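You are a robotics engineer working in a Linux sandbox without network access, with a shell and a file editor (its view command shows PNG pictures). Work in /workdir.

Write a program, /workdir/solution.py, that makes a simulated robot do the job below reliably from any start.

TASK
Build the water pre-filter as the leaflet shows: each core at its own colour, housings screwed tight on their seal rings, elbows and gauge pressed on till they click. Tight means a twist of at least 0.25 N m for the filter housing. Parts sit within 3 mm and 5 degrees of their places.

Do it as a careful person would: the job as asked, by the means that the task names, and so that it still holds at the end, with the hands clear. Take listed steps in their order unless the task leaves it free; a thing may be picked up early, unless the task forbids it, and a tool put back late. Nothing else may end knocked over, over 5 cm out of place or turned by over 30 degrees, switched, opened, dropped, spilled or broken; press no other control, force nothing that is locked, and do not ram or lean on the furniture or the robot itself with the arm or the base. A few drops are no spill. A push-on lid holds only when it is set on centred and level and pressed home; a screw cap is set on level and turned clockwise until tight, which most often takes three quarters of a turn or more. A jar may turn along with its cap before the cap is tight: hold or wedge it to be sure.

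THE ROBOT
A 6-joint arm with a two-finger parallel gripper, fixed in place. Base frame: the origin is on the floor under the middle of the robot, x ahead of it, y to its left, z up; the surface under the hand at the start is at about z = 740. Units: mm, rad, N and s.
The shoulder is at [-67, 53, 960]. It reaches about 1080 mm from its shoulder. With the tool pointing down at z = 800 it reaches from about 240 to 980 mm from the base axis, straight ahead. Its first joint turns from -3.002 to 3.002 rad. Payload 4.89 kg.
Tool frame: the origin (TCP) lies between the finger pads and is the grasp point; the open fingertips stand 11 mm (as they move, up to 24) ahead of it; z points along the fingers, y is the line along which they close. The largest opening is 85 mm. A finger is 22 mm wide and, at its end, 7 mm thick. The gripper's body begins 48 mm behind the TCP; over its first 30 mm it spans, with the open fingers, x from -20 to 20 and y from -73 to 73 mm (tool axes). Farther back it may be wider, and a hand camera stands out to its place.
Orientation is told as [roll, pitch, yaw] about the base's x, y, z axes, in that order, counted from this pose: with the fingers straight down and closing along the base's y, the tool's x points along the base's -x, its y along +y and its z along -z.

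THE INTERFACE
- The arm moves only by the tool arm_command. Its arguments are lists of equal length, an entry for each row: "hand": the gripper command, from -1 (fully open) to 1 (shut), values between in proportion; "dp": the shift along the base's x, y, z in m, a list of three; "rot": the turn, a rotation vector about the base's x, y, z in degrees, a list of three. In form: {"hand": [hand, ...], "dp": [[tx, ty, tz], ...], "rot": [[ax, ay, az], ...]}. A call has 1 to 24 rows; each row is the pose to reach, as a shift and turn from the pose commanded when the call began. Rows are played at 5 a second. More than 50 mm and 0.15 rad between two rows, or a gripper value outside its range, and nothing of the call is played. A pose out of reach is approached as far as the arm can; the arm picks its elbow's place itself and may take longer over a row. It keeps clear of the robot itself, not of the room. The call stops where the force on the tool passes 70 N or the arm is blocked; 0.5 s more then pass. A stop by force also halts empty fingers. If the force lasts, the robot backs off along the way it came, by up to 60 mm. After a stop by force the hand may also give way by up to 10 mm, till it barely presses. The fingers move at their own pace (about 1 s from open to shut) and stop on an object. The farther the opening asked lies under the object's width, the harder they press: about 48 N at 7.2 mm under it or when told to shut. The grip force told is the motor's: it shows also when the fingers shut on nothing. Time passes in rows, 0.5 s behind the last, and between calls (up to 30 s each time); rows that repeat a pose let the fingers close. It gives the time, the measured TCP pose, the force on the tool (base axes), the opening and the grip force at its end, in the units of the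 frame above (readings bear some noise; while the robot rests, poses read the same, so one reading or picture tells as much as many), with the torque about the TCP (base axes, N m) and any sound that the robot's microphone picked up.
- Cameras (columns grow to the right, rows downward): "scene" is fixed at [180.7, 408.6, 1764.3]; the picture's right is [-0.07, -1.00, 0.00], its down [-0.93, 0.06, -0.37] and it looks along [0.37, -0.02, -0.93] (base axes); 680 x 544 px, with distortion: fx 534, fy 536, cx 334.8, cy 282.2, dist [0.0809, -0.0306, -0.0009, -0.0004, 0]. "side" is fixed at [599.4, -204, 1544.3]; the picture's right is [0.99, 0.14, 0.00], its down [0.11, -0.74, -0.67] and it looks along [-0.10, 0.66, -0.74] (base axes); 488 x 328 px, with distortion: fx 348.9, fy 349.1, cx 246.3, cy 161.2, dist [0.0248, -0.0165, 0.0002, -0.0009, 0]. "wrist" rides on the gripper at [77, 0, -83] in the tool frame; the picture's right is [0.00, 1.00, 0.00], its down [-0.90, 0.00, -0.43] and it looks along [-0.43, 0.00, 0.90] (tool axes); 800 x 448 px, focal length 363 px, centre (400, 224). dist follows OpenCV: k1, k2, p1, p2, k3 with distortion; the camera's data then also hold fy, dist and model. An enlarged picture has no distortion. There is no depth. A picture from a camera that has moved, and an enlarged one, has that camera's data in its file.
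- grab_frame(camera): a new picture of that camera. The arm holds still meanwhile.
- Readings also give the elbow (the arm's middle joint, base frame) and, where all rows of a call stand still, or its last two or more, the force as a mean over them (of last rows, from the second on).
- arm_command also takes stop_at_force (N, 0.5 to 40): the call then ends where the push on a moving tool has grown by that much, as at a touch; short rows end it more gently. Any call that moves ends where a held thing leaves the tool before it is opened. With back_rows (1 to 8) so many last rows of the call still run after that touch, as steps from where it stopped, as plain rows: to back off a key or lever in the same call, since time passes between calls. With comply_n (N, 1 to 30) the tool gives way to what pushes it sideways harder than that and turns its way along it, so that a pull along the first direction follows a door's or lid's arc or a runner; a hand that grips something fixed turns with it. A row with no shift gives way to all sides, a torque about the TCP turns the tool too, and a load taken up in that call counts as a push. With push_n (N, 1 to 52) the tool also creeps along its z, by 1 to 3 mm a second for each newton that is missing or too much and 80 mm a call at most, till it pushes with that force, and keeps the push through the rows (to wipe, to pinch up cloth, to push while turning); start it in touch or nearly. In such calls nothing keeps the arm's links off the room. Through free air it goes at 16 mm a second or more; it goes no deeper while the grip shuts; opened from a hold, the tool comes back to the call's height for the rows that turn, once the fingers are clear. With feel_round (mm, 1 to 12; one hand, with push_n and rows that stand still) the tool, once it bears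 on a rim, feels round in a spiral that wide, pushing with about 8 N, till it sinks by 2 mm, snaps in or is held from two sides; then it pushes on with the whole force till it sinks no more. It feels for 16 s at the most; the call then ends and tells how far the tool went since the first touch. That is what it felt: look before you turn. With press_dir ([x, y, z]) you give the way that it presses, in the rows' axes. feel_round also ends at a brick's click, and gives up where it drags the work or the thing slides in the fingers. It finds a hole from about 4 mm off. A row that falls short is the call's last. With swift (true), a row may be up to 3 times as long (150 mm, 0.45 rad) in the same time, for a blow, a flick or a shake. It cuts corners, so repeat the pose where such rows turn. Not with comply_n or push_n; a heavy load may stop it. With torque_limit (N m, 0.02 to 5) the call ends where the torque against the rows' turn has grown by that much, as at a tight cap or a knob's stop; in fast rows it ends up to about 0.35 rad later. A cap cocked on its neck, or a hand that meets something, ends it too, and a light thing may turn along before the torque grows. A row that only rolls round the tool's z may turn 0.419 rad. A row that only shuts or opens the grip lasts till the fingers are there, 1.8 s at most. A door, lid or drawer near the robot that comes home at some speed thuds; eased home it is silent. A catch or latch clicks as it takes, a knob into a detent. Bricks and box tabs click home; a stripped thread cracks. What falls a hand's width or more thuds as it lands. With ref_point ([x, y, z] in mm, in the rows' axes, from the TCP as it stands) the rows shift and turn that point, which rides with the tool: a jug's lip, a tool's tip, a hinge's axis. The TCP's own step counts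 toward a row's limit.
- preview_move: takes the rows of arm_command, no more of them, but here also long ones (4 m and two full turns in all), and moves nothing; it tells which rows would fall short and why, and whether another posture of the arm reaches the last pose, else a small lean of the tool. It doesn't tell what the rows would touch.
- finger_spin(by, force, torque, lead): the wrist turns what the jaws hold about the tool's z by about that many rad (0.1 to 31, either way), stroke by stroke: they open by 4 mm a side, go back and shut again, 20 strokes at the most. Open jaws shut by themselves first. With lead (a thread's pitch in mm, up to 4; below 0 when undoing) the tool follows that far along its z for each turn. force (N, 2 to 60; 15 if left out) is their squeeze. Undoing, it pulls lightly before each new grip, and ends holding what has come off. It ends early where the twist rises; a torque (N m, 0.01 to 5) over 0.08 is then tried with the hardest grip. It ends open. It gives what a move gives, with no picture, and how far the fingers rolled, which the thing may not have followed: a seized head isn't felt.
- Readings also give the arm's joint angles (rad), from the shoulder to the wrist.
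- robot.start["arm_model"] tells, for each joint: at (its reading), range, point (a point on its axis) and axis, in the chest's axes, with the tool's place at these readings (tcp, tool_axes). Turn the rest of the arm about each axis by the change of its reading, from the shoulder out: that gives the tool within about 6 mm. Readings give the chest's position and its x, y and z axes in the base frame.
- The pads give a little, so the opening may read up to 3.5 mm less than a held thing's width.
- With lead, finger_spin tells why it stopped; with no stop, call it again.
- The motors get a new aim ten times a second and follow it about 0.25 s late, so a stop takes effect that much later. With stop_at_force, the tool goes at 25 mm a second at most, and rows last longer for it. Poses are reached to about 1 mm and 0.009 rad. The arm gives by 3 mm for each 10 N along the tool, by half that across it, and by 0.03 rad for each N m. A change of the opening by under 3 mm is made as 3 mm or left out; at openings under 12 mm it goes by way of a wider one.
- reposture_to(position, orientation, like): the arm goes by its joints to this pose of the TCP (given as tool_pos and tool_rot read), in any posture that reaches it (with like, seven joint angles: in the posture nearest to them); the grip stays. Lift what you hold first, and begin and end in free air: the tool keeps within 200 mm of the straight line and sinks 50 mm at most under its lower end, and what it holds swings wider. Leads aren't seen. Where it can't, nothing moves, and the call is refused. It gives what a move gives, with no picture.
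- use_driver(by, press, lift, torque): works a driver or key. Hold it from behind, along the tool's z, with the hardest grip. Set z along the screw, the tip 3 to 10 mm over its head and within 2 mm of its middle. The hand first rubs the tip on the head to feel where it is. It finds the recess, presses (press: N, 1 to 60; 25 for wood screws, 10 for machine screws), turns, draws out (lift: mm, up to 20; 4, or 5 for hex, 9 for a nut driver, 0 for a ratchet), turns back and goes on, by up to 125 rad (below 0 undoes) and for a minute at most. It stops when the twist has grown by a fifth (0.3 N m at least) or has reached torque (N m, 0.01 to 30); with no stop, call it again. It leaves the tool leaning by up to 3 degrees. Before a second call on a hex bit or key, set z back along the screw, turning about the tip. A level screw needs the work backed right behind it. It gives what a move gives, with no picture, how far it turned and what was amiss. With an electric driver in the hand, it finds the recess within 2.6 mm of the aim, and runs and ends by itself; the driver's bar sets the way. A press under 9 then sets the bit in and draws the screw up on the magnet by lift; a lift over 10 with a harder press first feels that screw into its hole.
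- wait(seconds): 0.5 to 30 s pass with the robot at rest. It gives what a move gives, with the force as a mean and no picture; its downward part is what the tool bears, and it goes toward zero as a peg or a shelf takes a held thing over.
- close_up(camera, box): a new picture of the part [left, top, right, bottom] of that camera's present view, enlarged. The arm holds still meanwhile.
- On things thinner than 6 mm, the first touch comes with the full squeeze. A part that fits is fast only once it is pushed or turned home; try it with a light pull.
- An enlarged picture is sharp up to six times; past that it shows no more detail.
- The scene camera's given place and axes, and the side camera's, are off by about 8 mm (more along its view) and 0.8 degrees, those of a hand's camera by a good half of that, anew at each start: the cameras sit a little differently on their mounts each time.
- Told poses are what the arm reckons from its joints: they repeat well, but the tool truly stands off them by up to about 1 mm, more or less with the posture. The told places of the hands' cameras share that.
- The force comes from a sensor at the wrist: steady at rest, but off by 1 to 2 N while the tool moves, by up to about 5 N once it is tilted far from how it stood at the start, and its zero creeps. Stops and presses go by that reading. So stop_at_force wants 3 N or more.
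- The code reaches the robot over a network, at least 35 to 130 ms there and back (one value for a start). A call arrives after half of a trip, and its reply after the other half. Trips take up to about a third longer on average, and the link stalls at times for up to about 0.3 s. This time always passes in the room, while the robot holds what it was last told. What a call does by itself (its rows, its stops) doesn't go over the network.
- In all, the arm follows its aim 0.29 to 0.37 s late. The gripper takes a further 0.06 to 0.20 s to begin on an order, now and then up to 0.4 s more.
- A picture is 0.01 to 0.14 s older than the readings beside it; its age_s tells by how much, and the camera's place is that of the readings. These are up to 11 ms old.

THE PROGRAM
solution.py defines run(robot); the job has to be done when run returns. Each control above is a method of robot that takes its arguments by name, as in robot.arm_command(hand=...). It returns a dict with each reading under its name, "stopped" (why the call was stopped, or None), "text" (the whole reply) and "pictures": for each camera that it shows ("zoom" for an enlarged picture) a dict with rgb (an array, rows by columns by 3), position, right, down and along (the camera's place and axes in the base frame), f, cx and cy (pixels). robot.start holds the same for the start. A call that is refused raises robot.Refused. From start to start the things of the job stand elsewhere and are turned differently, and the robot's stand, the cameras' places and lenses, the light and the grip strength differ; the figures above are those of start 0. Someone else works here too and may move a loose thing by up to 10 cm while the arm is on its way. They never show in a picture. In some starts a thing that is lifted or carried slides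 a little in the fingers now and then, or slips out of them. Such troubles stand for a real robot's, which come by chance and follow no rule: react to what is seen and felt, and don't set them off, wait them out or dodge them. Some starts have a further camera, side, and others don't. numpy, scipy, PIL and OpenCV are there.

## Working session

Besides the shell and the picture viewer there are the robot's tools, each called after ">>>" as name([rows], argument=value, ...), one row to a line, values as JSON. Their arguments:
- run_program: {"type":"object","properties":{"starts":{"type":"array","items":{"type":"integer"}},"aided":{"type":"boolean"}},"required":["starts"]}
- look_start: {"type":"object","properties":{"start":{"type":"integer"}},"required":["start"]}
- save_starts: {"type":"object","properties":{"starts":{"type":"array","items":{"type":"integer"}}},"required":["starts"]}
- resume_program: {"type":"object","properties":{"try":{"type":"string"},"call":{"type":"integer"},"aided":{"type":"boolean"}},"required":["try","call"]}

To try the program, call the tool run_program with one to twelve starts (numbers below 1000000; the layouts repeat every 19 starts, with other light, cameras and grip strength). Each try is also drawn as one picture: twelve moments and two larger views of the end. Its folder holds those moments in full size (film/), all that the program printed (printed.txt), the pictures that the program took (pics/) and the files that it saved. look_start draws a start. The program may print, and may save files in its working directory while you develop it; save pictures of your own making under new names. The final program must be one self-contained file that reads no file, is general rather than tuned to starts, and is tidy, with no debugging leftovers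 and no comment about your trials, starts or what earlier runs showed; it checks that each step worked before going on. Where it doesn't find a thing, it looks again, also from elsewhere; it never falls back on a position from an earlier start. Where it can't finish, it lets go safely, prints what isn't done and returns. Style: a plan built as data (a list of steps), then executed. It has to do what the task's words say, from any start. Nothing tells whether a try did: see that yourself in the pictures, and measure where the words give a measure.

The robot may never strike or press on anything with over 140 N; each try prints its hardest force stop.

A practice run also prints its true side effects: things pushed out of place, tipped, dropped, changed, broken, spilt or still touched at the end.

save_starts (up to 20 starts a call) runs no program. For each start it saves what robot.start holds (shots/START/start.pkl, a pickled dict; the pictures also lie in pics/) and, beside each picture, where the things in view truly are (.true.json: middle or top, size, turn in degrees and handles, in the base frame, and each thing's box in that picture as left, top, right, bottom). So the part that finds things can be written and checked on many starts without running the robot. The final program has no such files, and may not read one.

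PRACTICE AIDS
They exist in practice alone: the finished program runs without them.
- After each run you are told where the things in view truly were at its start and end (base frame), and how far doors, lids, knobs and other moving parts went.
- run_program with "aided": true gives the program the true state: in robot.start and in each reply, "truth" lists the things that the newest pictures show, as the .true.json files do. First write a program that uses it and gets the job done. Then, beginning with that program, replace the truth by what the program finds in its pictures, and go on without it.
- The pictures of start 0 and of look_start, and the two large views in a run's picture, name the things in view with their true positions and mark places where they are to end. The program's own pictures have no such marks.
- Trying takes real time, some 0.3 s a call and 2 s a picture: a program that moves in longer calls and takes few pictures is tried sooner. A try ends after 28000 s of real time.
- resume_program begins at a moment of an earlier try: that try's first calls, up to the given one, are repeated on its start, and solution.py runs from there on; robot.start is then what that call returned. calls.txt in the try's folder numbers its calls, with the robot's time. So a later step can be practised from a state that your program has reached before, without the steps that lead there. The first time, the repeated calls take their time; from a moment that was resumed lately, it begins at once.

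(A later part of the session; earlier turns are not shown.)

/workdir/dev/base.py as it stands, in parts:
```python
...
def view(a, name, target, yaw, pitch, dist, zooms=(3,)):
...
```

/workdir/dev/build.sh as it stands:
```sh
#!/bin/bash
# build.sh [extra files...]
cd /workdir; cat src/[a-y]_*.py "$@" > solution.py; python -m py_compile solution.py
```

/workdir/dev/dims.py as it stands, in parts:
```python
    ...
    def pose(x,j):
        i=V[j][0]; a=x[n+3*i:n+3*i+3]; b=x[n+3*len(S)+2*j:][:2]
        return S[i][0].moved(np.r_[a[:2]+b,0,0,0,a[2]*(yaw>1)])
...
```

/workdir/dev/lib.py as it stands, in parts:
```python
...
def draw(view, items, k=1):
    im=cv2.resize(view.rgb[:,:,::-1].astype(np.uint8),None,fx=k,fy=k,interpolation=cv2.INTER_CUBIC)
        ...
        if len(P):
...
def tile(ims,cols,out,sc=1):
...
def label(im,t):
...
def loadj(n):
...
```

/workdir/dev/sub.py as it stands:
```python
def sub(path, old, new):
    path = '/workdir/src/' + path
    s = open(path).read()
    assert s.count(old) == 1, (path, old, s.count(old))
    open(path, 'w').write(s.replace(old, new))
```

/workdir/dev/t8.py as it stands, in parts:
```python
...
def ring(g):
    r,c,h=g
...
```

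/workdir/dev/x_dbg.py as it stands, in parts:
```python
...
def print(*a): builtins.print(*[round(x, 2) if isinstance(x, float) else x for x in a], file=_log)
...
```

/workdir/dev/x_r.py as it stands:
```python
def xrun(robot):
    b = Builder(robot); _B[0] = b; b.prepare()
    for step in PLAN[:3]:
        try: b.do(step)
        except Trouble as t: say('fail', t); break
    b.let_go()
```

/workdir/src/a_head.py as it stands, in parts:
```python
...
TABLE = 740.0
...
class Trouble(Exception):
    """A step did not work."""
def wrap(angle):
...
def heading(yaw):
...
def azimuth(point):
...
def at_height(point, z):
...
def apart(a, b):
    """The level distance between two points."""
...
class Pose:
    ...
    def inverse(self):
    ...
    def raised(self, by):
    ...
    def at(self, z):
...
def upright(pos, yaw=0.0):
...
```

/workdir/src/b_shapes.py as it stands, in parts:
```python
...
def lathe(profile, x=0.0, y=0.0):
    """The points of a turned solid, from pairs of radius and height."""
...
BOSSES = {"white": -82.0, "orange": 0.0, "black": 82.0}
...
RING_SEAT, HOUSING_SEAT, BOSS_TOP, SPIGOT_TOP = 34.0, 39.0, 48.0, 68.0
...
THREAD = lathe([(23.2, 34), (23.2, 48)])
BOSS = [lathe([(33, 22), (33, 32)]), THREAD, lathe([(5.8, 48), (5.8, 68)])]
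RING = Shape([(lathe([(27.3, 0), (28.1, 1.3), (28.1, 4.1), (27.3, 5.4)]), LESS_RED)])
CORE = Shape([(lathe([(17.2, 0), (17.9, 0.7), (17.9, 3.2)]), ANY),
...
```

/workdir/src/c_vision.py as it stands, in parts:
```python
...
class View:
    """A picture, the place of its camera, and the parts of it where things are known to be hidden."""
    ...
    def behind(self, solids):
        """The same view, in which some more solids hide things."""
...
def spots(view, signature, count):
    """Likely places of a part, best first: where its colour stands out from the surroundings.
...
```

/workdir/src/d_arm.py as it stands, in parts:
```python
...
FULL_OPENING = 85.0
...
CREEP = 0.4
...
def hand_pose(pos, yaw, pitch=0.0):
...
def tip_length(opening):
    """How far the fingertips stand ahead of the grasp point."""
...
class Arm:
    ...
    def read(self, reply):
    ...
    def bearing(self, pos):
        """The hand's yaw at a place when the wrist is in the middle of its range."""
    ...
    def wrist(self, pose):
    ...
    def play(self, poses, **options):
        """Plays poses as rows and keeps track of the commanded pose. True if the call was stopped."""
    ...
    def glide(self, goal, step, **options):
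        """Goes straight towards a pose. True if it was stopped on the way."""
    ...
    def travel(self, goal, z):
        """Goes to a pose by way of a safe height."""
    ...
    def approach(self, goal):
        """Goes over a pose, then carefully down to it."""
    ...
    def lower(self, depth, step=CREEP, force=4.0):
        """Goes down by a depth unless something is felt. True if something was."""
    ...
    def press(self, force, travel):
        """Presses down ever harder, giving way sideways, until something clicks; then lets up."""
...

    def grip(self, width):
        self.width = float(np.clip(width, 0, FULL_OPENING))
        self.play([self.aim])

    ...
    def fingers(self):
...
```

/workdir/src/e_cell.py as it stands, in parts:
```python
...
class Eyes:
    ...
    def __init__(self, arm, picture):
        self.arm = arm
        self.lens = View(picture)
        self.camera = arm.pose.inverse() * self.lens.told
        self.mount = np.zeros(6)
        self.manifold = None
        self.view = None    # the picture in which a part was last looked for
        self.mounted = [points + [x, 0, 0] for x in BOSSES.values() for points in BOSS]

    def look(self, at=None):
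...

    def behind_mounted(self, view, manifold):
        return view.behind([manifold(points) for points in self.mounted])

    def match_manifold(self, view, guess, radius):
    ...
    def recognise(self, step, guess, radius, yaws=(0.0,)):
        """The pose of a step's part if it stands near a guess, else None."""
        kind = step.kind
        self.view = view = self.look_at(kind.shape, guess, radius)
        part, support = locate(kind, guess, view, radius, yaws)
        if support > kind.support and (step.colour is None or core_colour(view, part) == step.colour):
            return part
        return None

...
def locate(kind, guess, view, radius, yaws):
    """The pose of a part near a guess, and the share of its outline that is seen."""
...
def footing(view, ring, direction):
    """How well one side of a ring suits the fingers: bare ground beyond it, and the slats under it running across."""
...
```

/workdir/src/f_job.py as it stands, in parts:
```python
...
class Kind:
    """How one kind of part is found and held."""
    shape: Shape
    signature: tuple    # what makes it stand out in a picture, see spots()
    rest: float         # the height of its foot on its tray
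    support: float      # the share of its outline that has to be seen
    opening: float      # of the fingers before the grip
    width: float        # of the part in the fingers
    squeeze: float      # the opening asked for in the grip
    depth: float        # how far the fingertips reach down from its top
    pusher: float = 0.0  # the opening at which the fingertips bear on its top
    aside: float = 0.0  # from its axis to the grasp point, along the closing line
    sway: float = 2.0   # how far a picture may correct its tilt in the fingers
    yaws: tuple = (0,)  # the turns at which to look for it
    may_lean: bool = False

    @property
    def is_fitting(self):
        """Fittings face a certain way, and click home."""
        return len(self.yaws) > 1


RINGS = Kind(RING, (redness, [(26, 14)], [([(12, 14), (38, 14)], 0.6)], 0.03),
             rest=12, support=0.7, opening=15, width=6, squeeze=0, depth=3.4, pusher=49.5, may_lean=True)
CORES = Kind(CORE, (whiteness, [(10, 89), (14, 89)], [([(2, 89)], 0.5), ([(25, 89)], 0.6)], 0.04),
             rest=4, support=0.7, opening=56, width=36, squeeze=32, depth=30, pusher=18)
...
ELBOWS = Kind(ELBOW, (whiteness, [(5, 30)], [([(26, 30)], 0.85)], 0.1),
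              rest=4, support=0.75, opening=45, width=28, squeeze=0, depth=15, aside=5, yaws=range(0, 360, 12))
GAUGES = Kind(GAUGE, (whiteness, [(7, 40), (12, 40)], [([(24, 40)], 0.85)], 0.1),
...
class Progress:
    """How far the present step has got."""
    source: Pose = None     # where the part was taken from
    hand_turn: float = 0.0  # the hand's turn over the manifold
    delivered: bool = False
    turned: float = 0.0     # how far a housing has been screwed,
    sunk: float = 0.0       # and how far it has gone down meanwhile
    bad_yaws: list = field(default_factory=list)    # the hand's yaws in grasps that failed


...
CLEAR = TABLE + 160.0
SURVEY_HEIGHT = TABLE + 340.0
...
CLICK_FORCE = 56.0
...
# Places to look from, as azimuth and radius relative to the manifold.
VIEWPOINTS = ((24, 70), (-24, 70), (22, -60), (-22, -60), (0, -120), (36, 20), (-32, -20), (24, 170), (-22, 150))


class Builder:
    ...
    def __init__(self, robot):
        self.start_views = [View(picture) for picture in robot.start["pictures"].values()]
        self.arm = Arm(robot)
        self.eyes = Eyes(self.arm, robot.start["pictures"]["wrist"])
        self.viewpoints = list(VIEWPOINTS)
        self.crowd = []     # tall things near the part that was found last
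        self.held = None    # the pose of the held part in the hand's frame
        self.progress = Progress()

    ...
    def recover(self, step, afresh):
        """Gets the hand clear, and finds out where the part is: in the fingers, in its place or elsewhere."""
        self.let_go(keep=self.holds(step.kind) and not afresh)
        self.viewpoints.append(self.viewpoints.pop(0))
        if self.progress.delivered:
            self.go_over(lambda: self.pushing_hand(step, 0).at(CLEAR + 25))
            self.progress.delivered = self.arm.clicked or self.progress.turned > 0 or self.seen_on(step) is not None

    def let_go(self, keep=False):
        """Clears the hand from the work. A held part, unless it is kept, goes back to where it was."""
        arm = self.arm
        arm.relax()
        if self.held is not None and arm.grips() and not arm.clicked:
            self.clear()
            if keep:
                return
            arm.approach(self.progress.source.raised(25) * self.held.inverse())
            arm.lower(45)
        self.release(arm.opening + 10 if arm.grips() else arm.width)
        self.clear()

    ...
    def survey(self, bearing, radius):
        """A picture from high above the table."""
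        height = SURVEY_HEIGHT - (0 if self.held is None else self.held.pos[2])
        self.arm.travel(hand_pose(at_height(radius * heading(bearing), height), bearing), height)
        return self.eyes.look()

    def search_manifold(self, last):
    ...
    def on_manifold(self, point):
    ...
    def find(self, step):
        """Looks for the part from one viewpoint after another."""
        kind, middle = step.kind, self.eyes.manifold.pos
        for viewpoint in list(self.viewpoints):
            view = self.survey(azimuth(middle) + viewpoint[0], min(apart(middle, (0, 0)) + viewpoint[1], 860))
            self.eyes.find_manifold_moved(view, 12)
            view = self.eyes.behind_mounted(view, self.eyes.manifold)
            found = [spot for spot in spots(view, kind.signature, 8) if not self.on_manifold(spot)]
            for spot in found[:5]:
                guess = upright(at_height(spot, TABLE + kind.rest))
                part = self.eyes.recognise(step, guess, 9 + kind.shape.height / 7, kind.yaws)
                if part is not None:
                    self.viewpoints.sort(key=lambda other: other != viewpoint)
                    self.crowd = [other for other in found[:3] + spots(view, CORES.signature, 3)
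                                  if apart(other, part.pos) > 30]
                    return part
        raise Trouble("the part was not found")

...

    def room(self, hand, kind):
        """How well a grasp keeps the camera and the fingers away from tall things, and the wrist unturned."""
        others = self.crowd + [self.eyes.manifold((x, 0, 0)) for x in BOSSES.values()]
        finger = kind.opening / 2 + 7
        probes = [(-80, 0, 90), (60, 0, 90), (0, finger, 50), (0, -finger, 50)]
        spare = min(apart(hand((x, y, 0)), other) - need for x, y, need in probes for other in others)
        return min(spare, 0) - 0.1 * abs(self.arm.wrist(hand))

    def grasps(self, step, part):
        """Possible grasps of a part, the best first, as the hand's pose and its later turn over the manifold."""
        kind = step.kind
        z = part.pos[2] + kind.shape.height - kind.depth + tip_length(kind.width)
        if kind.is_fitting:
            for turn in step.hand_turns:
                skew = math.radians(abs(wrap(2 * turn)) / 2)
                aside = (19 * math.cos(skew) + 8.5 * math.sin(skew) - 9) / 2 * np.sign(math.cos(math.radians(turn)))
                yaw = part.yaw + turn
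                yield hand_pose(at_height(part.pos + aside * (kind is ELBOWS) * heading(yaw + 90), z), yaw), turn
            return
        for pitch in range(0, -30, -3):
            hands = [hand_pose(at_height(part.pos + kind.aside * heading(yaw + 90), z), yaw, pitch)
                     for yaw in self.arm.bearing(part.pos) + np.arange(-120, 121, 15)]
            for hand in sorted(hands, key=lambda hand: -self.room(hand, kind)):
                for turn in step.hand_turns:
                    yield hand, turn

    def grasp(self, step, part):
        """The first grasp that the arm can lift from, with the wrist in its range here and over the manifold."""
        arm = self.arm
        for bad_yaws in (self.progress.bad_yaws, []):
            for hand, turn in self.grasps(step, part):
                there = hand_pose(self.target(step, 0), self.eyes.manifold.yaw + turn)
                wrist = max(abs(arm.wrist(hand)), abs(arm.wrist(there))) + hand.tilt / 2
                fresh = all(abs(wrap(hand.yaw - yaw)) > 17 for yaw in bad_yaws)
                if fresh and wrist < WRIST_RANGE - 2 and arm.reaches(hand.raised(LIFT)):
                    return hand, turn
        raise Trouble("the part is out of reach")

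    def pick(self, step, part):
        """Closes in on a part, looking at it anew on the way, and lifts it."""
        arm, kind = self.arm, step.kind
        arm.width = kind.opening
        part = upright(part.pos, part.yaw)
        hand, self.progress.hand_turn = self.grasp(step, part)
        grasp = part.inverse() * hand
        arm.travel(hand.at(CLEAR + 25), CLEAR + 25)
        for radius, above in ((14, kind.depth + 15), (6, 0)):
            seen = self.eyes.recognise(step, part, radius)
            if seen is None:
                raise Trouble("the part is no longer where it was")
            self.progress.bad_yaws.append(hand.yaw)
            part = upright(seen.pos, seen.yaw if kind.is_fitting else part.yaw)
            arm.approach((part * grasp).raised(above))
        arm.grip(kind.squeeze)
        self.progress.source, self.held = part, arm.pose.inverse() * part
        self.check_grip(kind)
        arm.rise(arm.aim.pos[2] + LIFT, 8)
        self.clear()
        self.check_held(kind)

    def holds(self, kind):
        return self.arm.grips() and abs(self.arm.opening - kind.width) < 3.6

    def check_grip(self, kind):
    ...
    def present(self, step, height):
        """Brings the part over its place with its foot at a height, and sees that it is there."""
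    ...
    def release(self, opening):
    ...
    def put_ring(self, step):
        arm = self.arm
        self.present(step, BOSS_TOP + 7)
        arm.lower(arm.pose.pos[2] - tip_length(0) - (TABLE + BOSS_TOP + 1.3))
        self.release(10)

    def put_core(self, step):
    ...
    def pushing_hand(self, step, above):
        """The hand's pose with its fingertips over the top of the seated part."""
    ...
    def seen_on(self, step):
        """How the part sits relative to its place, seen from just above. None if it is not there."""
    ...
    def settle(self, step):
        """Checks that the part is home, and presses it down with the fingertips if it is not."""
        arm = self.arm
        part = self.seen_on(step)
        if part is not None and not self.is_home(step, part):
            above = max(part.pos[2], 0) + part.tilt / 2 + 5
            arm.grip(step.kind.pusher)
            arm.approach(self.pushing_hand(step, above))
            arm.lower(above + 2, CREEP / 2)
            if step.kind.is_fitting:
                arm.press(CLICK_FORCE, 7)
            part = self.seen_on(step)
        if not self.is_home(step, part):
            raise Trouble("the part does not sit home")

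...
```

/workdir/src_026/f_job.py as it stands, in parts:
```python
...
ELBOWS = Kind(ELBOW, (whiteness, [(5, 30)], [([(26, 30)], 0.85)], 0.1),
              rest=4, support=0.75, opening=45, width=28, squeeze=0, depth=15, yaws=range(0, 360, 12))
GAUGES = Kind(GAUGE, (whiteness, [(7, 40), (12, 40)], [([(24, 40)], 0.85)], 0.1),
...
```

```bash
cd /workdir && python - <<'EOF'
exec(open('/workdir/dev/sub.py').read())
sub('e_cell.py', '''        self.view = None    # the picture in which a part was last looked for
''', '')
sub('e_cell.py', 'self.view = view = self.look_at', 'view = self.look_at')
sub('e_cell.py', '''        self.mounted = [points + [x, 0, 0] for x in BOSSES.values() for points in BOSS]
''', '''        self.mounted = []   # the solids of the parts that are on the manifold, in its frame
''')
sub('e_cell.py', '''    def behind_mounted(self, view, manifold):
        return view.behind([manifold(points) for points in self.mounted])
''', '''    def behind_mounted(self, view, manifold, bosses=BOSS_SOLIDS):
        return view.behind([manifold(points) for points in [*bosses, *self.mounted]])
''')
sub('b_shapes.py', '''BOSS = [lathe([(33, 22), (33, 32)]), THREAD, lathe([(5.8, 48), (5.8, 68)])]
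''', '''BOSS_SOLIDS = [points + [x, 0, 0] for x in BOSSES.values()
               for points in (lathe([(33, 22), (33, 32)]), THREAD, lathe([(5.8, 48), (5.8, 68)]))]
''')
sub('f_job.py', '''    aside: float = 0.0  # from its axis to the grasp point, along the closing line
''', '''    asides: tuple = (0,)  # from its axis to the grasp point, along the closing line
''')
sub('f_job.py', 'pusher=49.5, may_lean=True)', 'pusher=49.5,\n             asides=(24.8, -24.8), may_lean=True)')
sub('f_job.py', 'depth=15, aside=5, yaws', 'depth=15, yaws')
sub('f_job.py', '''    bad_yaws: list = field(default_factory=list)    # the hand's yaws in grasps that failed
''', '''    grasps: list = field(default_factory=list)  # the hand's poses in the grasps that were tried
''')
sub('f_job.py', '''        self.crowd = []     # tall things near the part that was found last
''', '''        self.overview = None    # the picture in which the last part was found,
        self.crowd = []     # and the tall things near that part
''')
sub('f_job.py', '''            arm.lower(45)
        self.release''', '''            arm.lower(45)
        arm.ease_off(1.0)
        self.release''')
sub('f_job.py', '''            view = self.eyes.behind_mounted(view, self.eyes.manifold)
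            found = [spot for spot in spots(view, kind.signature, 8) if not self.on_manifold(spot)]
            for spot in found[:5]:''', '''            view = self.eyes.behind_mounted(view, self.eyes.manifold, bosses=[])
            found = spots(view, kind.signature, 12)
            tall = [spot for spot in found if not self.on_manifold(spot)]
            if kind is RINGS:   # one that has fallen onto the manifold is in the way, so it comes first
                found, tall = sorted(found[:5], key=self.on_manifold, reverse=True), []
            for spot in found if kind is RINGS else tall[:5]:''')
sub('f_job.py', '''                    self.crowd = [other for other in found[:3] + spots(view, CORES.signature, 3)
''', '''                    self.overview = view
                    self.crowd = [other for other in tall[:3] + spots(view, CORES.signature, 3)
''')
sub('f_job.py', '''    def room(self, hand, kind):
        """How well a grasp keeps the camera and the fingers away from tall things, and the wrist unturned."""
''', '''    def merit(self, hand, kind, part):
        """How well a grasp keeps the camera and the fingers away from other things, and the wrist unturned."""
''')
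sub('f_job.py', '''        return min(spare, 0) - 0.1 * abs(self.arm.wrist(hand))
''', '''        merit = min(spare, 0) - 0.1 * abs(self.arm.wrist(hand))
        if kind is RINGS:   # a leaning ring is best taken halfway up
            side = azimuth(hand.pos - part.pos)
            merit += 300 * footing(self.overview, part, side) - 300 * max(abs(part.axis @ heading(side)) - 0.05, 0)
        return merit
''')
sub('f_job.py', '''            hands = [hand_pose(at_height(part.pos + kind.aside * heading(yaw + 90), z), yaw, pitch)
                     for yaw in self.arm.bearing(part.pos) + np.arange(-120, 121, 15)]
            for hand in sorted(hands, key=lambda hand: -self.room(hand, kind)):''',
'''            hands = [hand_pose(at_height(part.pos + aside * heading(yaw + 90), z), yaw, pitch)
                     for yaw in self.arm.bearing(part.pos) + np.arange(-120, 121, 5) for aside in kind.asides]
            for hand in sorted(hands, key=lambda hand: -self.merit(hand, kind, part)):''')
sub('f_job.py', '''        for bad_yaws in (self.progress.bad_yaws, []):''', '''        for tried in (self.progress.grasps, []):''')
sub('f_job.py', '''                fresh = all(abs(wrap(hand.yaw - yaw)) > 17 for yaw in bad_yaws)
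''', '''                fresh = all(abs(wrap(2 * (hand.yaw - old.yaw))) > 34 or apart(hand.pos, old.pos) > 20 for old in tried)
''')
sub('f_job.py', '''        part = upright(part.pos, part.yaw)
        hand, self.progress.hand_turn = self.grasp(step, part)
        grasp = part.inverse() * hand
        arm.travel(hand.at(CLEAR + 25), CLEAR + 25)
        for radius, above in ((14, kind.depth + 15), (6, 0)):
            seen = self.eyes.recognise(step, part, radius)
            if seen is None:
                raise Trouble("the part is no longer where it was")
            self.progress.bad_yaws.append(hand.yaw)
            part = upright(seen.pos, seen.yaw if kind.is_fitting else part.yaw)
            arm.approach((part * grasp).raised(above))
        arm.grip(kind.squeeze)
        self.progress.source, self.held = part, arm.pose.inverse() * part
        self.check_grip(kind)
''', '''        hand, self.progress.hand_turn = self.grasp(step, part)
        place = upright(part.pos, part.yaw)
        grasp = place.inverse() * hand
        arm.travel(hand.at(CLEAR + 25), CLEAR + 25)
        for radius, above in ((14, kind.depth + 15 + part.tilt / 2), (6, 0)):
            part = self.eyes.recognise(step, part, radius)
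            if part is None:
                raise Trouble("the part is no longer where it was")
            self.progress.grasps.append(hand)
            place = upright(part.pos, part.yaw if kind.is_fitting else place.yaw)
            part = Pose(part.pos, part.lean * place.rot) if part.tilt > 3 else place
            arm.approach((place * grasp).raised(above))
        self.progress.source = place
        if kind is RINGS:
            part = self.reach_past(part)
        arm.grip(kind.squeeze)
        self.held = arm.pose.inverse() * part
        self.check_grip(kind)
''')
sub('f_job.py', '''    def holds(self, kind):''', '''    def reach_past(self, ring):
        """Draws a ring aside till the fingers are clear of its slats, and reaches down past it. Gives its new pose."""
        arm, start = self.arm, self.arm.pose.pos
        arm.glide(Pose(arm.aim.pos + 11 * heading(azimuth(start - ring.pos)), arm.aim.rot), 2.0, stop_at_force=4)
        if arm.lower(7):
            arm.ease_off(0.7)
        return Pose(ring.pos + at_height(arm.pose.pos - start, 0), ring.rot)

    def holds(self, kind):''')
sub('f_job.py', '''        self.present(step, BOSS_TOP + 7)
        arm.lower(arm.pose.pos[2] - tip_length(0) - (TABLE + BOSS_TOP + 1.3))
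        self.release(10)
''', '''        self.present(step, BOSS_TOP + 13)
        if arm.lower(np.vstack(arm.fingers())[:, 2].min() - (TABLE + BOSS_TOP + 1.5)):
            arm.ease_off(1.5)
        self.release(10)
''')
sub('d_arm.py', '''    def grip(self, width):''', '''    def ease_off(self, height):
        self.play([self.aim.raised(height)] * 2)

    def grip(self, width):''')
sub('f_job.py', '''            above = max(part.pos[2], 0) + part.tilt / 2 + 5
            arm.grip(step.kind.pusher)
            arm.approach(self.pushing_hand(step, above))
            arm.lower(above + 2, CREEP / 2)
            if step.kind.is_fitting:
                arm.press(CLICK_FORCE, 7)
''', '''            if step.kind is RINGS:  # one finger comes down on its high side
                unturned = arm.bearing(arm.pose.pos) - self.eyes.manifold.yaw
                self.progress.hand_turn = unturned + wrap(2 * (azimuth(part.axis) + 90 - unturned)) / 2
            above = max(part.pos[2], 0) + part.tilt / 2 + 5
            arm.grip(step.kind.pusher)
            arm.approach(self.pushing_hand(step, above))
            while arm.lower(arm.pose.pos[2] - self.pushing_hand(step, 0).pos[2], CREEP / 2) and arm.press(...):
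                pass
''')
EOF
python - <<'EOF'
s = open('/workdir/src/f_job.py').read()
old = s[s.index("            while arm.lower(arm.pose.pos[2] - self.pushing"):s.index("            part = self.seen_on(step)\n        if not self.is_home")]
s = s.replace(old, '''            arm.lower(above + 2, CREEP / 2)
            arm.press(CLICK_FORCE if step.kind.is_fitting else 15, above)
''')
open('/workdir/src/f_job.py', 'w').write(s)
EOF
cat > dev/t19.py <<'EOF'
exec(open('/workdir/dev/lib.py').read())
ims = []
for run in ['runs/028_start39', 'runs/024_start39', 'runs/024_start49', 'runs/024_start51', 'runs/029_start39', 'runs/026_start39']:
    seen = []
    for j in sorted(glob.glob(run + '/pics/*_wrist.json'))[1:]:
        v = View(loadj(j[:-5]))
        if v.origin[2] < 1150 or any(np.linalg.norm(v.origin - o) < 5 for o in seen[-1:]) or int(j.split('/')[-1][:3]) < 60: continue
        seen.append(v.origin); items = []; line = j[5:-11]
        t0 = time.time()
        for sp in spots(v, RINGS.signature, 5):
            P, s = locate(RINGS, upright(at_height(sp, 752)), v, 10, (0,))
            line += f' | {(P.pos - [0,0,740]).round()} t{P.tilt:.0f} s{s:.2f}'; items.append((RING, P, (0, 255, 255)))
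        print(line, '%.1fs' % (time.time() - t0))
        if len(seen) <= 3: ims.append(label(draw(v, items), j[5:-11]))
        if len(seen) > 8: break
tile(ims[:12], 3, 'v/a.png', .8)
EOF
python dev/t19.py
```

```text
028_start39/pics/171 | [275. 650.  26.] t2 s1.00 0.2s
028_start39/pics/174 0.1s
028_start39/pics/178 0.1s
028_start39/pics/180 0.1s
028_start39/pics/182 0.1s
028_start39/pics/185 | [273. 651.  30.] t1 s1.00 | [403. 505.  41.] t16 s1.00 | [474. 523.  14.] t17 s0.55 0.5s
028_start39/pics/224 0.1s
028_start39/pics/227 0.1s
028_start39/pics/231 0.1s
024_start39/pics/079 0.1s
024_start39/pics/082 | [199. 710.  25.] t8 s1.00 | [267. 653.  30.] t1 s1.00 | [452. 524.  54.] t3 s0.90 0.4s
024_start39/pics/123 0.1s
024_start39/pics/125 0.1s
024_start39/pics/127 | [198. 714.  23.] t9 s1.00 | [453. 523.  57.] t5 s0.96 | [539. 549.  38.] t26 s0.61 0.4s
024_start39/pics/131 | [199. 709.  27.] t5 s1.00 0.1s
024_start39/pics/138 | [200. 710.  25.] t8 s1.00 | [451. 524.  56.] t3 s0.96 | [517. 558.   7.] t20 s0.29 0.5s
024_start39/pics/142 0.1s
024_start39/pics/144 0.1s
024_start49/pics/063 0.1s
024_start49/pics/066 | [230. 765.  24.] t1 s1.00 | [278. 709.  22.] t1 s1.00 | [416. 510.  52.] t20 s1.00 0.2s
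024_start49/pics/090 0.1s
024_start49/pics/092 | [414. 513.  49.] t20 s1.00 0.2s
024_start49/pics/094 | [415. 509.  54.] t19 s1.00 | [276. 711.  18.] t1 s0.93 0.2s
024_start49/pics/115 0.1s
024_start49/pics/117 | [414. 513.  50.] t20 s1.00 0.1s
024_start49/pics/121 | [281. 711.  20.] t1 s0.93 | [288. 730.  20.] t21 s0.97 0.2s
024_start49/pics/138 0.1s
024_start51/pics/071 0.1s
024_start51/pics/073 | [502. 759.   7.] t3 s1.00 0.1s
024_start51/pics/082 0.1s
024_start51/pics/084 | [164. 786.  17.] t2 s1.00 | [210. 726.  18.] t1 s1.00 | [503. 759.   8.] t6 s0.74 0.3s
024_start51/pics/106 0.1s
024_start51/pics/110 | [156. 785.  20.] t2 s1.00 0.1s
024_start51/pics/131 0.1s
024_start51/pics/133 0.1s
024_start51/pics/136 | [150. 780.  20.] t18 s1.00 | [510. 761.   6.] t1 s1.00 0.1s
029_start39/pics/113 0.1s
029_start39/pics/115 0.1s
029_start39/pics/118 | [267. 653.  29.] t2 s1.00 | [257. 568.  22.] t16 s1.00 | [557. 545.  18.] t13 s0.56 0.4s
026_start39/pics/093 | [221. 716.  27.] t2 s1.00 | [267. 656.  28.] t1 s1.00 0.2s
```

View /workdir/v/a.png

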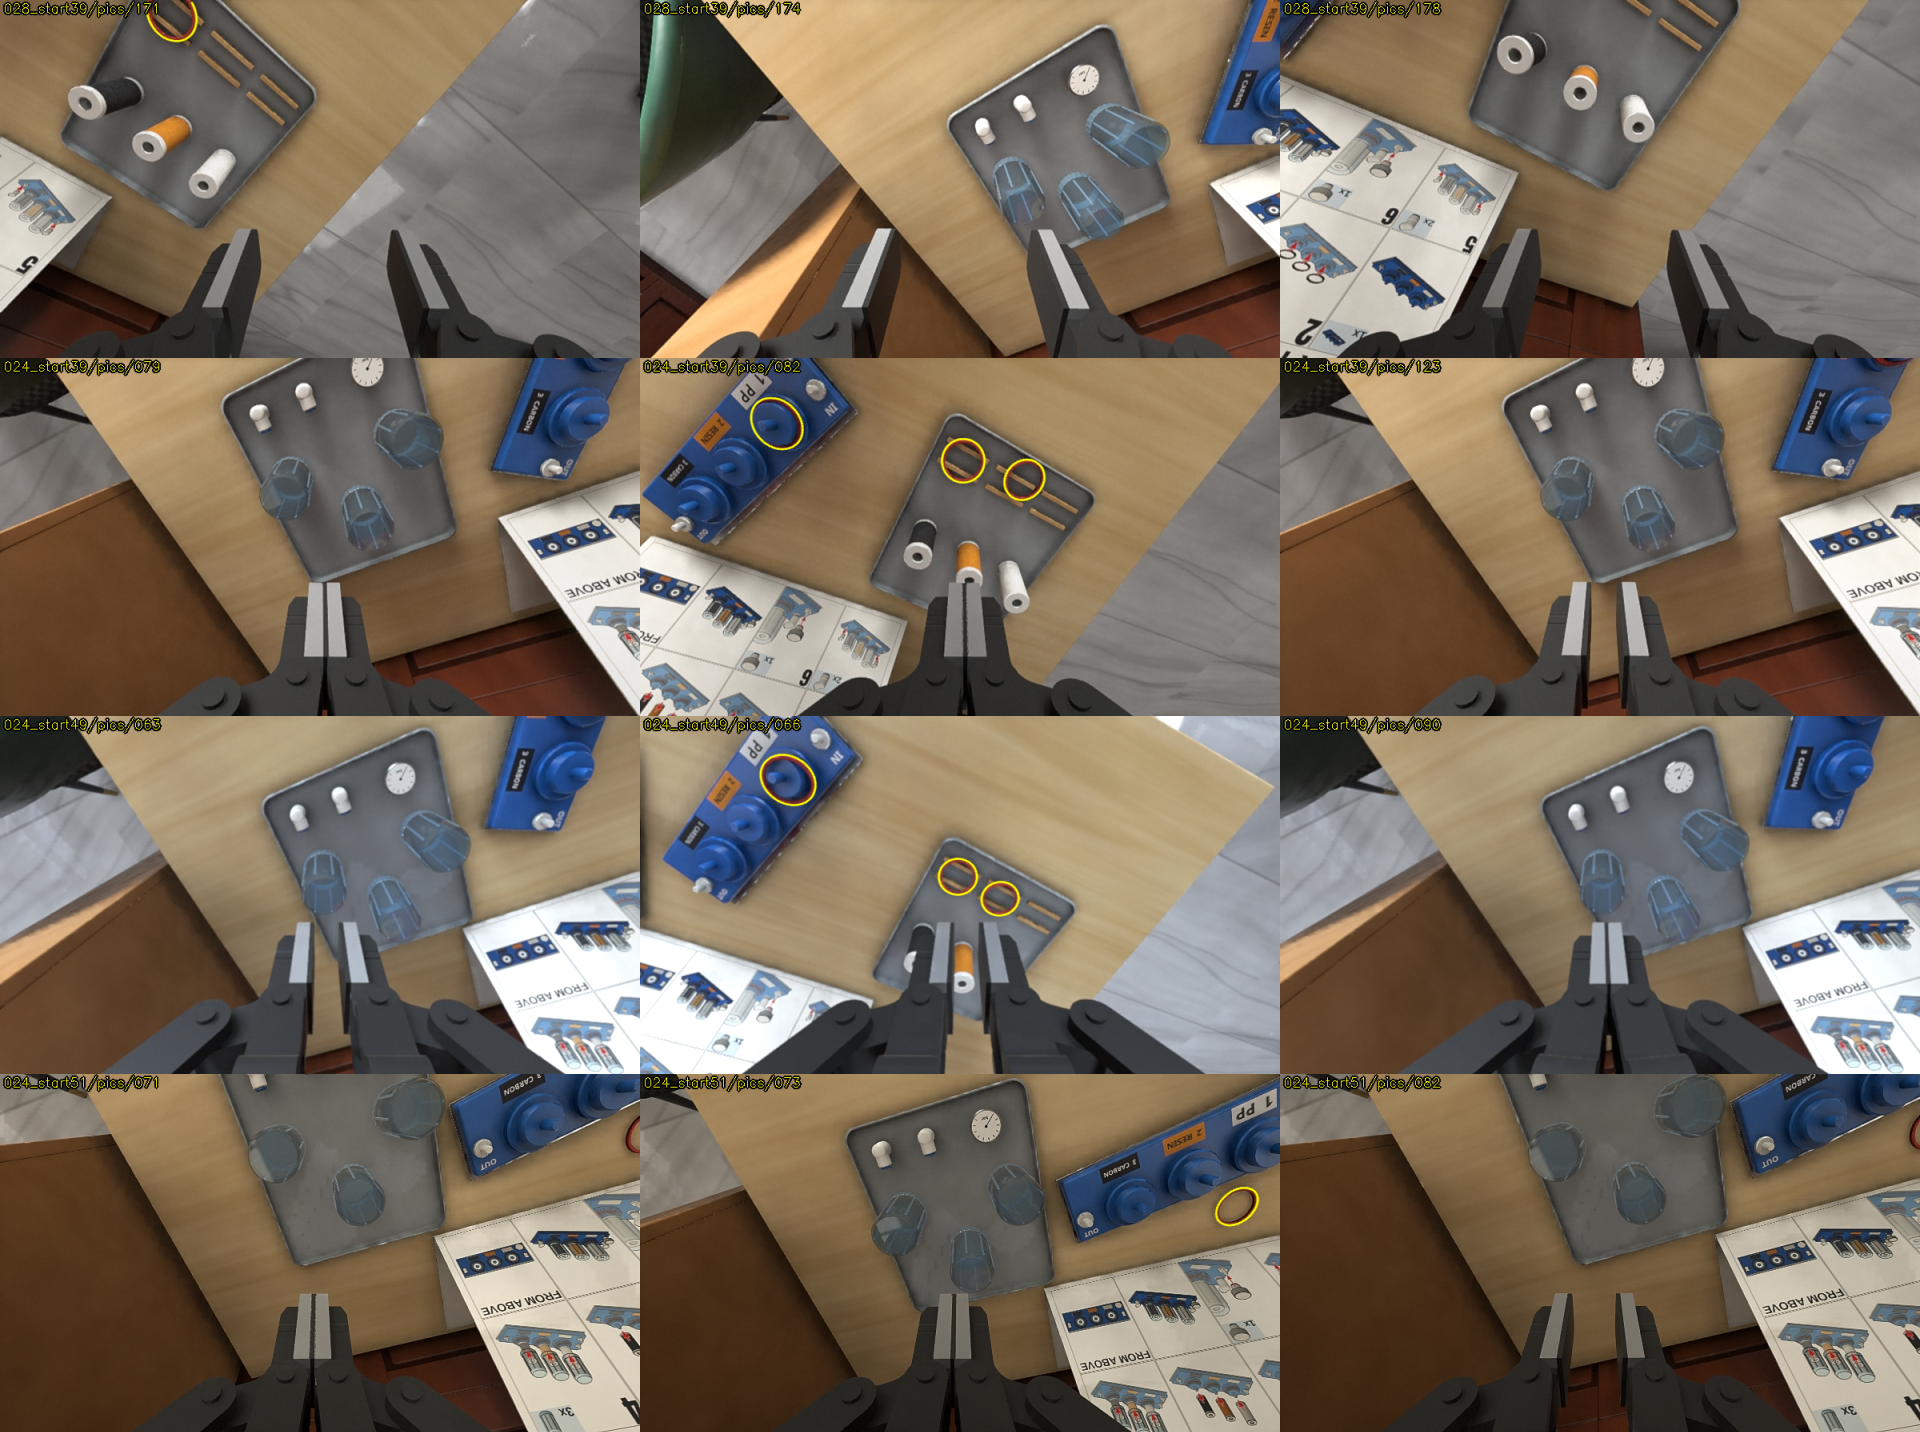

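```bash
cd /workdir && python - <<'EOF'
exec(open('/workdir/dev/sub.py').read())
sub('f_job.py', '''VIEWPOINTS = ((24, 70), (-24, 70), (22, -60), (-22, -60), (0, -120), (36, 20), (-32, -20), (24, 170), (-22, 150))
''', '''OVER_MANIFOLD = (0, -70)
VIEWPOINTS = ((24, 70), (-24, 70), (22, -60), (-22, -60), OVER_MANIFOLD, (36, 20), (-32, -20), (24, 170), (-22, 150))
''')
sub('f_job.py', '''        self.viewpoints.append(self.viewpoints.pop(0))
''', '''        self.viewpoints.append(self.viewpoints.pop(0))
        self.viewpoints.sort(key=lambda viewpoint: viewpoint != OVER_MANIFOLD)
''')
sub('f_job.py', '''        height = SURVEY_HEIGHT - (0 if self.held is None else self.held.pos[2])
''', '''        height = SURVEY_HEIGHT - (0 if self.held is None else self.held.pos[2])
        if self.held is None:
            self.arm.width = FULL_OPENING
''')
EOF
dev/build.sh dev/x_dbg.py dev/x_r.py
cat > dev/lg.sh <<'EOF'
#!/bin/bash
cd /workdir; for d in runs/$1*; do echo "### $d"; grep -v "^   f\|^Done\|^screw" $d/log.txt | sed 's/the force on the tool changed by as much as was a.* heard/touch/' | cut -c1-${3:-130} | head -${2:-60}; done
EOF
chmod +x dev/lg.sh
```

```text
(no output)
```

>>> run_program(starts=[39,49,51])

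```text
start 39: the program ran to its end; ended at 216 s after 118 calls; force stops 0; side effects: none; picture: runs/031_start39/film.png
truly, at the start (base frame, mm): filter manifold middle [542.0, 538.0, 774.0], turned 15.0 degrees; seal ring middle [178.0, 775.0, 754.0], turned -51.0 degrees; white filter core middle [272.0, 850.0, 786.0], turned -51.0 degrees; seal ring middle [225.0, 717.0, 754.0], turned -51.0 degrees; orange filter core middle [319.0, 792.0, 786.0], turned -51.0 degrees; seal ring middle [272.0, 658.0, 754.0], turned -51.0 degrees; black filter core middle [366.0, 733.0, 786.0], turned -51.0 degrees; filter housing middle [714.0, 382.0, 794.0], turned -45.0 degrees; filter housing middle [820.0, 382.0, 794.0], turned -45.0 degrees; filter housing middle [820.0, 276.0, 794.0], turned -45.0 degrees; elbow fitting middle [717.0, 258.0, 761.0], turned -45.0 degrees; elbow fitting middle [760.0, 215.0, 761.0], turned -45.0 degrees; pressure gauge middle [666.0, 313.0, 762.0], turned -45.0 degrees
truly, at the end (base frame, mm): filter manifold middle [542.0, 538.0, 774.0], turned 15.0 degrees; seal ring middle [460.0, 529.0, 776.0], turned -69.0 degrees; white filter core middle [272.0, 850.0, 786.0], turned -51.0 degrees; seal ring middle [539.0, 549.0, 776.0], turned -73.0 degrees; orange filter core middle [319.0, 792.0, 786.0], turned -51.0 degrees; seal ring middle [619.0, 570.0, 776.0], turned -65.0 degrees; black filter core middle [366.0, 733.0, 786.0], turned -51.0 degrees; filter housing middle [714.0, 382.0, 794.0], turned -45.0 degrees; filter housing middle [820.0, 382.0, 794.0], turned -45.0 degrees; filter housing middle [820.0, 276.0, 794.0], turned -45.0 degrees; elbow fitting middle [717.0, 258.0, 761.0], turned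 -45.0 degrees; elbow fitting middle [760.0, 215.0, 761.0], turned -45.0 degrees; pressure gauge middle [666.0, 313.0, 762.0], turned -45.0 degrees; pre-filter leaflet middle [688.0, 799.0, 873.0], turned -46.0 degrees; filter housing tray middle [785.0, 346.0, 748.0], turned -45.0 degrees; filter core tray middle [303.0, 779.0, 748.0], turned -51.0 degrees

start 49: the program ran to its end; ended at 208 s after 114 calls; force stops 0; side effects: none; picture: runs/031_start49/film.png
truly, at the start (base frame, mm): filter manifold middle [509.0, 528.0, 774.0], turned 21.0 degrees; seal ring middle [190.0, 833.0, 754.0], turned -51.0 degrees; white filter core middle [283.0, 909.0, 786.0], turned -51.0 degrees; seal ring middle [238.0, 775.0, 754.0], turned -51.0 degrees; orange filter core middle [331.0, 851.0, 786.0], turned -51.0 degrees; seal ring middle [285.0, 717.0, 754.0], turned -51.0 degrees; black filter core middle [378.0, 793.0, 786.0], turned -51.0 degrees; filter housing middle [714.0, 453.0, 794.0], turned -45.0 degrees; filter housing middle [820.0, 453.0, 794.0], turned -45.0 degrees; filter housing middle [820.0, 346.0, 794.0], turned -45.0 degrees; elbow fitting middle [717.0, 329.0, 761.0], turned -45.0 degrees; elbow fitting middle [760.0, 286.0, 761.0], turned -45.0 degrees; pressure gauge middle [666.0, 383.0, 762.0], turned -45.0 degrees; filter core tray middle [315.0, 838.0, 748.0], turned -51.0 degrees
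truly, at the end (base frame, mm): filter manifold middle [509.0, 528.0, 774.0], turned 21.0 degrees; seal ring middle [428.0, 509.0, 776.0], turned -75.0 degrees; white filter core middle [283.0, 909.0, 786.0], turned -51.0 degrees; seal ring middle [505.0, 538.0, 776.0], turned -70.0 degrees; orange filter core middle [331.0, 851.0, 786.0], turned -51.0 degrees; seal ring middle [582.0, 567.0, 776.0], turned -66.0 degrees; black filter core middle [378.0, 793.0, 786.0], turned -51.0 degrees; filter housing middle [714.0, 453.0, 794.0], turned -45.0 degrees; filter housing middle [820.0, 453.0, 794.0], turned -45.0 degrees; filter housing middle [820.0, 346.0, 794.0], turned -45.0 degrees; elbow fitting middle [717.0, 329.0, 761.0], turned -45.0 degrees; elbow fitting middle [760.0, 286.0, 761.0], turned -45.0 degrees; pressure gauge middle [666.0, 383.0, 762.0], turned -45.0 degrees; pre-filter leaflet middle [749.0, 820.0, 873.0], turned -45.0 degrees; filter housing tray middle [785.0, 417.0, 748.0], turned -45.0 degrees; filter core tray middle [315.0, 838.0, 748.0], turned -51.0 degrees

start 51: the program ran to its end; ended at 223 s after 119 calls; force stops 0; side effects: none; picture: runs/031_start51/film.png
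truly, at the start (base frame, mm): filter manifold middle [505.0, 644.0, 774.0], turned -34.0 degrees; seal ring middle [119.0, 852.0, 754.0], turned -53.0 degrees; white filter core middle [215.0, 924.0, 786.0], turned -53.0 degrees; seal ring middle [165.0, 792.0, 754.0], turned -53.0 degrees; orange filter core middle [260.0, 865.0, 786.0], turned -53.0 degrees; seal ring middle [210.0, 732.0, 754.0], turned -53.0 degrees; black filter core middle [305.0, 805.0, 786.0], turned -53.0 degrees; filter housing middle [643.0, 453.0, 794.0], turned -45.0 degrees; filter housing middle [750.0, 453.0, 794.0], turned -45.0 degrees; filter housing middle [750.0, 346.0, 794.0], turned -45.0 degrees; elbow fitting middle [647.0, 329.0, 761.0], turned -45.0 degrees; elbow fitting middle [689.0, 286.0, 761.0], turned -45.0 degrees; pressure gauge middle [595.0, 383.0, 762.0], turned -45.0 degrees; filter housing tray middle [714.0, 417.0, 748.0], turned -45.0 degrees
truly, at the end (base frame, mm): filter manifold middle [505.0, 644.0, 774.0], turned -34.0 degrees; seal ring middle [511.0, 653.0, 776.0], turned -123.0 degrees; white filter core middle [215.0, 924.0, 786.0], turned -53.0 degrees; seal ring middle [444.0, 699.0, 776.0], turned -120.0 degrees; orange filter core middle [260.0, 865.0, 786.0], turned -53.0 degrees; seal ring middle [579.0, 607.0, 776.0], turned -120.0 degrees; black filter core middle [305.0, 805.0, 786.0], turned -53.0 degrees; filter housing middle [643.0, 453.0, 794.0], turned -45.0 degrees; filter housing middle [750.0, 453.0, 794.0], turned -45.0 degrees; filter housing middle [750.0, 346.0, 794.0], turned -45.0 degrees; elbow fitting middle [647.0, 329.0, 761.0], turned -45.0 degrees; elbow fitting middle [689.0, 286.0, 761.0], turned -45.0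 degrees; pressure gauge middle [595.0, 383.0, 762.0], turned -45.0 degrees; pre-filter leaflet middle [679.0, 820.0, 873.0], turned -45.0 degrees; filter housing tray middle [714.0, 417.0, 748.0], turned -45.0 degrees
```

```bash
cd /workdir && dev/lg.sh 031 40
```

```text
### runs/031_start39
== seal ring at the white label t 27.3 call 9
  held [ -0.53  24.24 -19.6 ] [  -0.16   -0.1  -126.13] op 6.1 57.8
  held [ -0.62  24.15 -19.48] [  -0.13   -0.19 -126.03] op 6.1 57.7
  held [ -0.66  24.16 -19.57] [  -0.17   -0.07 -126.54] op 6.1 57.8
  release foot 55.08 F [0.1 0.4 0.7]
  on (array([0.65, 0.3 , 0.09]), 1.2, 0.0) click False
== seal ring at the orange label t 88.4 call 44
  held [ -0.55  24.23 -18.73] [  -0.17    0.08 -127.38] op 6.1 58.0
  held [ -0.62  24.17 -18.51] [   0.14   -0.08 -127.57] op 6.1 57.7
  held [ -0.75  24.15 -18.51] [  -0.13   -0.04 -127.54] op 6.1 58.4
  release foot 54.5 F [0.1 0.  0.8]
  on (array([ 0.22,  0.19, -0.08]), 1.2, 0.4) click False
== seal ring at the black label t 146.5 call 79
  held [ -1.08  24.16 -18.54] [  -0.06    0.08 -130.98] op 6.1 57.7
  held [ -1.04  23.84 -17.21] [   0.18    0.1  -130.83] op 5.8 57.3
  held [ -1.29  23.72 -17.02] [  -0.12    0.03 -130.57] op 5.8 57.9
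  release foot 56.82 F [ 0.3 -0.3  1.3]
  on (array([ 0.86, -0.3 ,  0.03]), 1.0, 0.2) click False
### runs/031_start49
== seal ring at the white label t 27.0 call 9
  held [ -1.89  25.56 -20.27] [  -0.17    1.13 -126.44] op 6.1 57.0
  held [ -1.87  25.58 -20.35] [  -0.12    1.17 -126.41] op 6.1 56.2
  held [ -2.17  25.41 -20.06] [  -0.44    1.13 -126.19] op 6.1 56.6
  release foot 53.71 F [-0.2  0.2 -0.2]
  on (array([ 0.14, -0.68,  0.34]), 1.6, -0.1) click False
== seal ring at the orange label t 89.2 call 44
  held [ -1.84  25.53 -19.82] [  -0.26    1.28 -126.85] op 6.1 57.2
  held [ -1.59  25.83 -20.41] [  -0.43    1.76 -125.9 ] op 6.1 56.5
  held [ -2.    25.56 -19.86] [  -0.58    1.51 -125.5 ] op 6.1 56.7
  release foot 53.61 F [0.2 0.3 0.7]
  on (array([ 0.35, -1.33,  0.26]), 1.3, -0.0) click False
== seal ring at the black label t 148.7 call 79
  held [ -2.17  25.2  -19.26] [   0.21    0.7  -126.49] op 6.1 57.0
  held [ -1.92  25.53 -19.81] [   0.17    1.15 -126.01] op 6.1 56.2
  held [ -2.29  25.28 -19.33] [   0.02    0.95 -126.  ] op 6.1 57.0
  release foot 53.79 F [0.4 0.1 0.5]
  on (array([ 0.67, -1.06,  0.22]), 1.5, -0.2) click False
### runs/031_start51
== seal ring at the white label t 27.0 call 9
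  held [  0.2   24.82 -19.11] [  -0.22   -0.08 -127.59] op 6.1 50.7
  held [  0.21  24.82 -19.18] [  -0.23   -0.07 -126.84] op 6.1 51.5
  held [  0.24  24.89 -19.39] [  -0.5     0.21 -126.06] op 6.1 51.0
  release foot 53.74 F [0.1 0.5 0.3]
  on (array([0.26, 0.48, 0.22]), 1.1, -0.4) click False
== seal ring at the orange label t 90.5 call 44
  held [  0.27  24.91 -19.37] [  -0.01    0.07 -126.93] op 6.1 50.7
  held [  0.28  24.91 -19.53] [  -0.21    0.19 -125.89] op 6.1 51.1
  held [  0.29  24.98 -19.7 ] [  -0.52    0.51 -124.87] op 6.1 50.9
  release foot 54.25 F [-0.1  0.2  0.1]
  on (array([-0.11, -0.27,  0.31]), 1.1, -0.1) click False
== seal ring at the black label t 150.2 call 79
  held [  0.16  24.82 -19.21] [  -0.01   -0.19 -128.19] op 6.1 51.1
  held [  0.38  24.82 -19.15] [  -0.11    0.1  -127.12] op 6.1 50.4
  held [  0.3   24.83 -19.23] [  -0.44    0.27 -125.89] op 6.1 50.7
  release foot 54.42 F [0.  0.6 0.2]
  on (array([0.35, 0.28, 0.24]), 1.0, -0.2) click False
```

```bash
cd /workdir && dev/build.sh dev/x_dbg.py && cp -r src src_032 && ls runs/031_start39 | grep -v "^f[0-9]"
```

```text
calls.txt
film
film.png
log.txt
pics
printed.txt
solution.py
```

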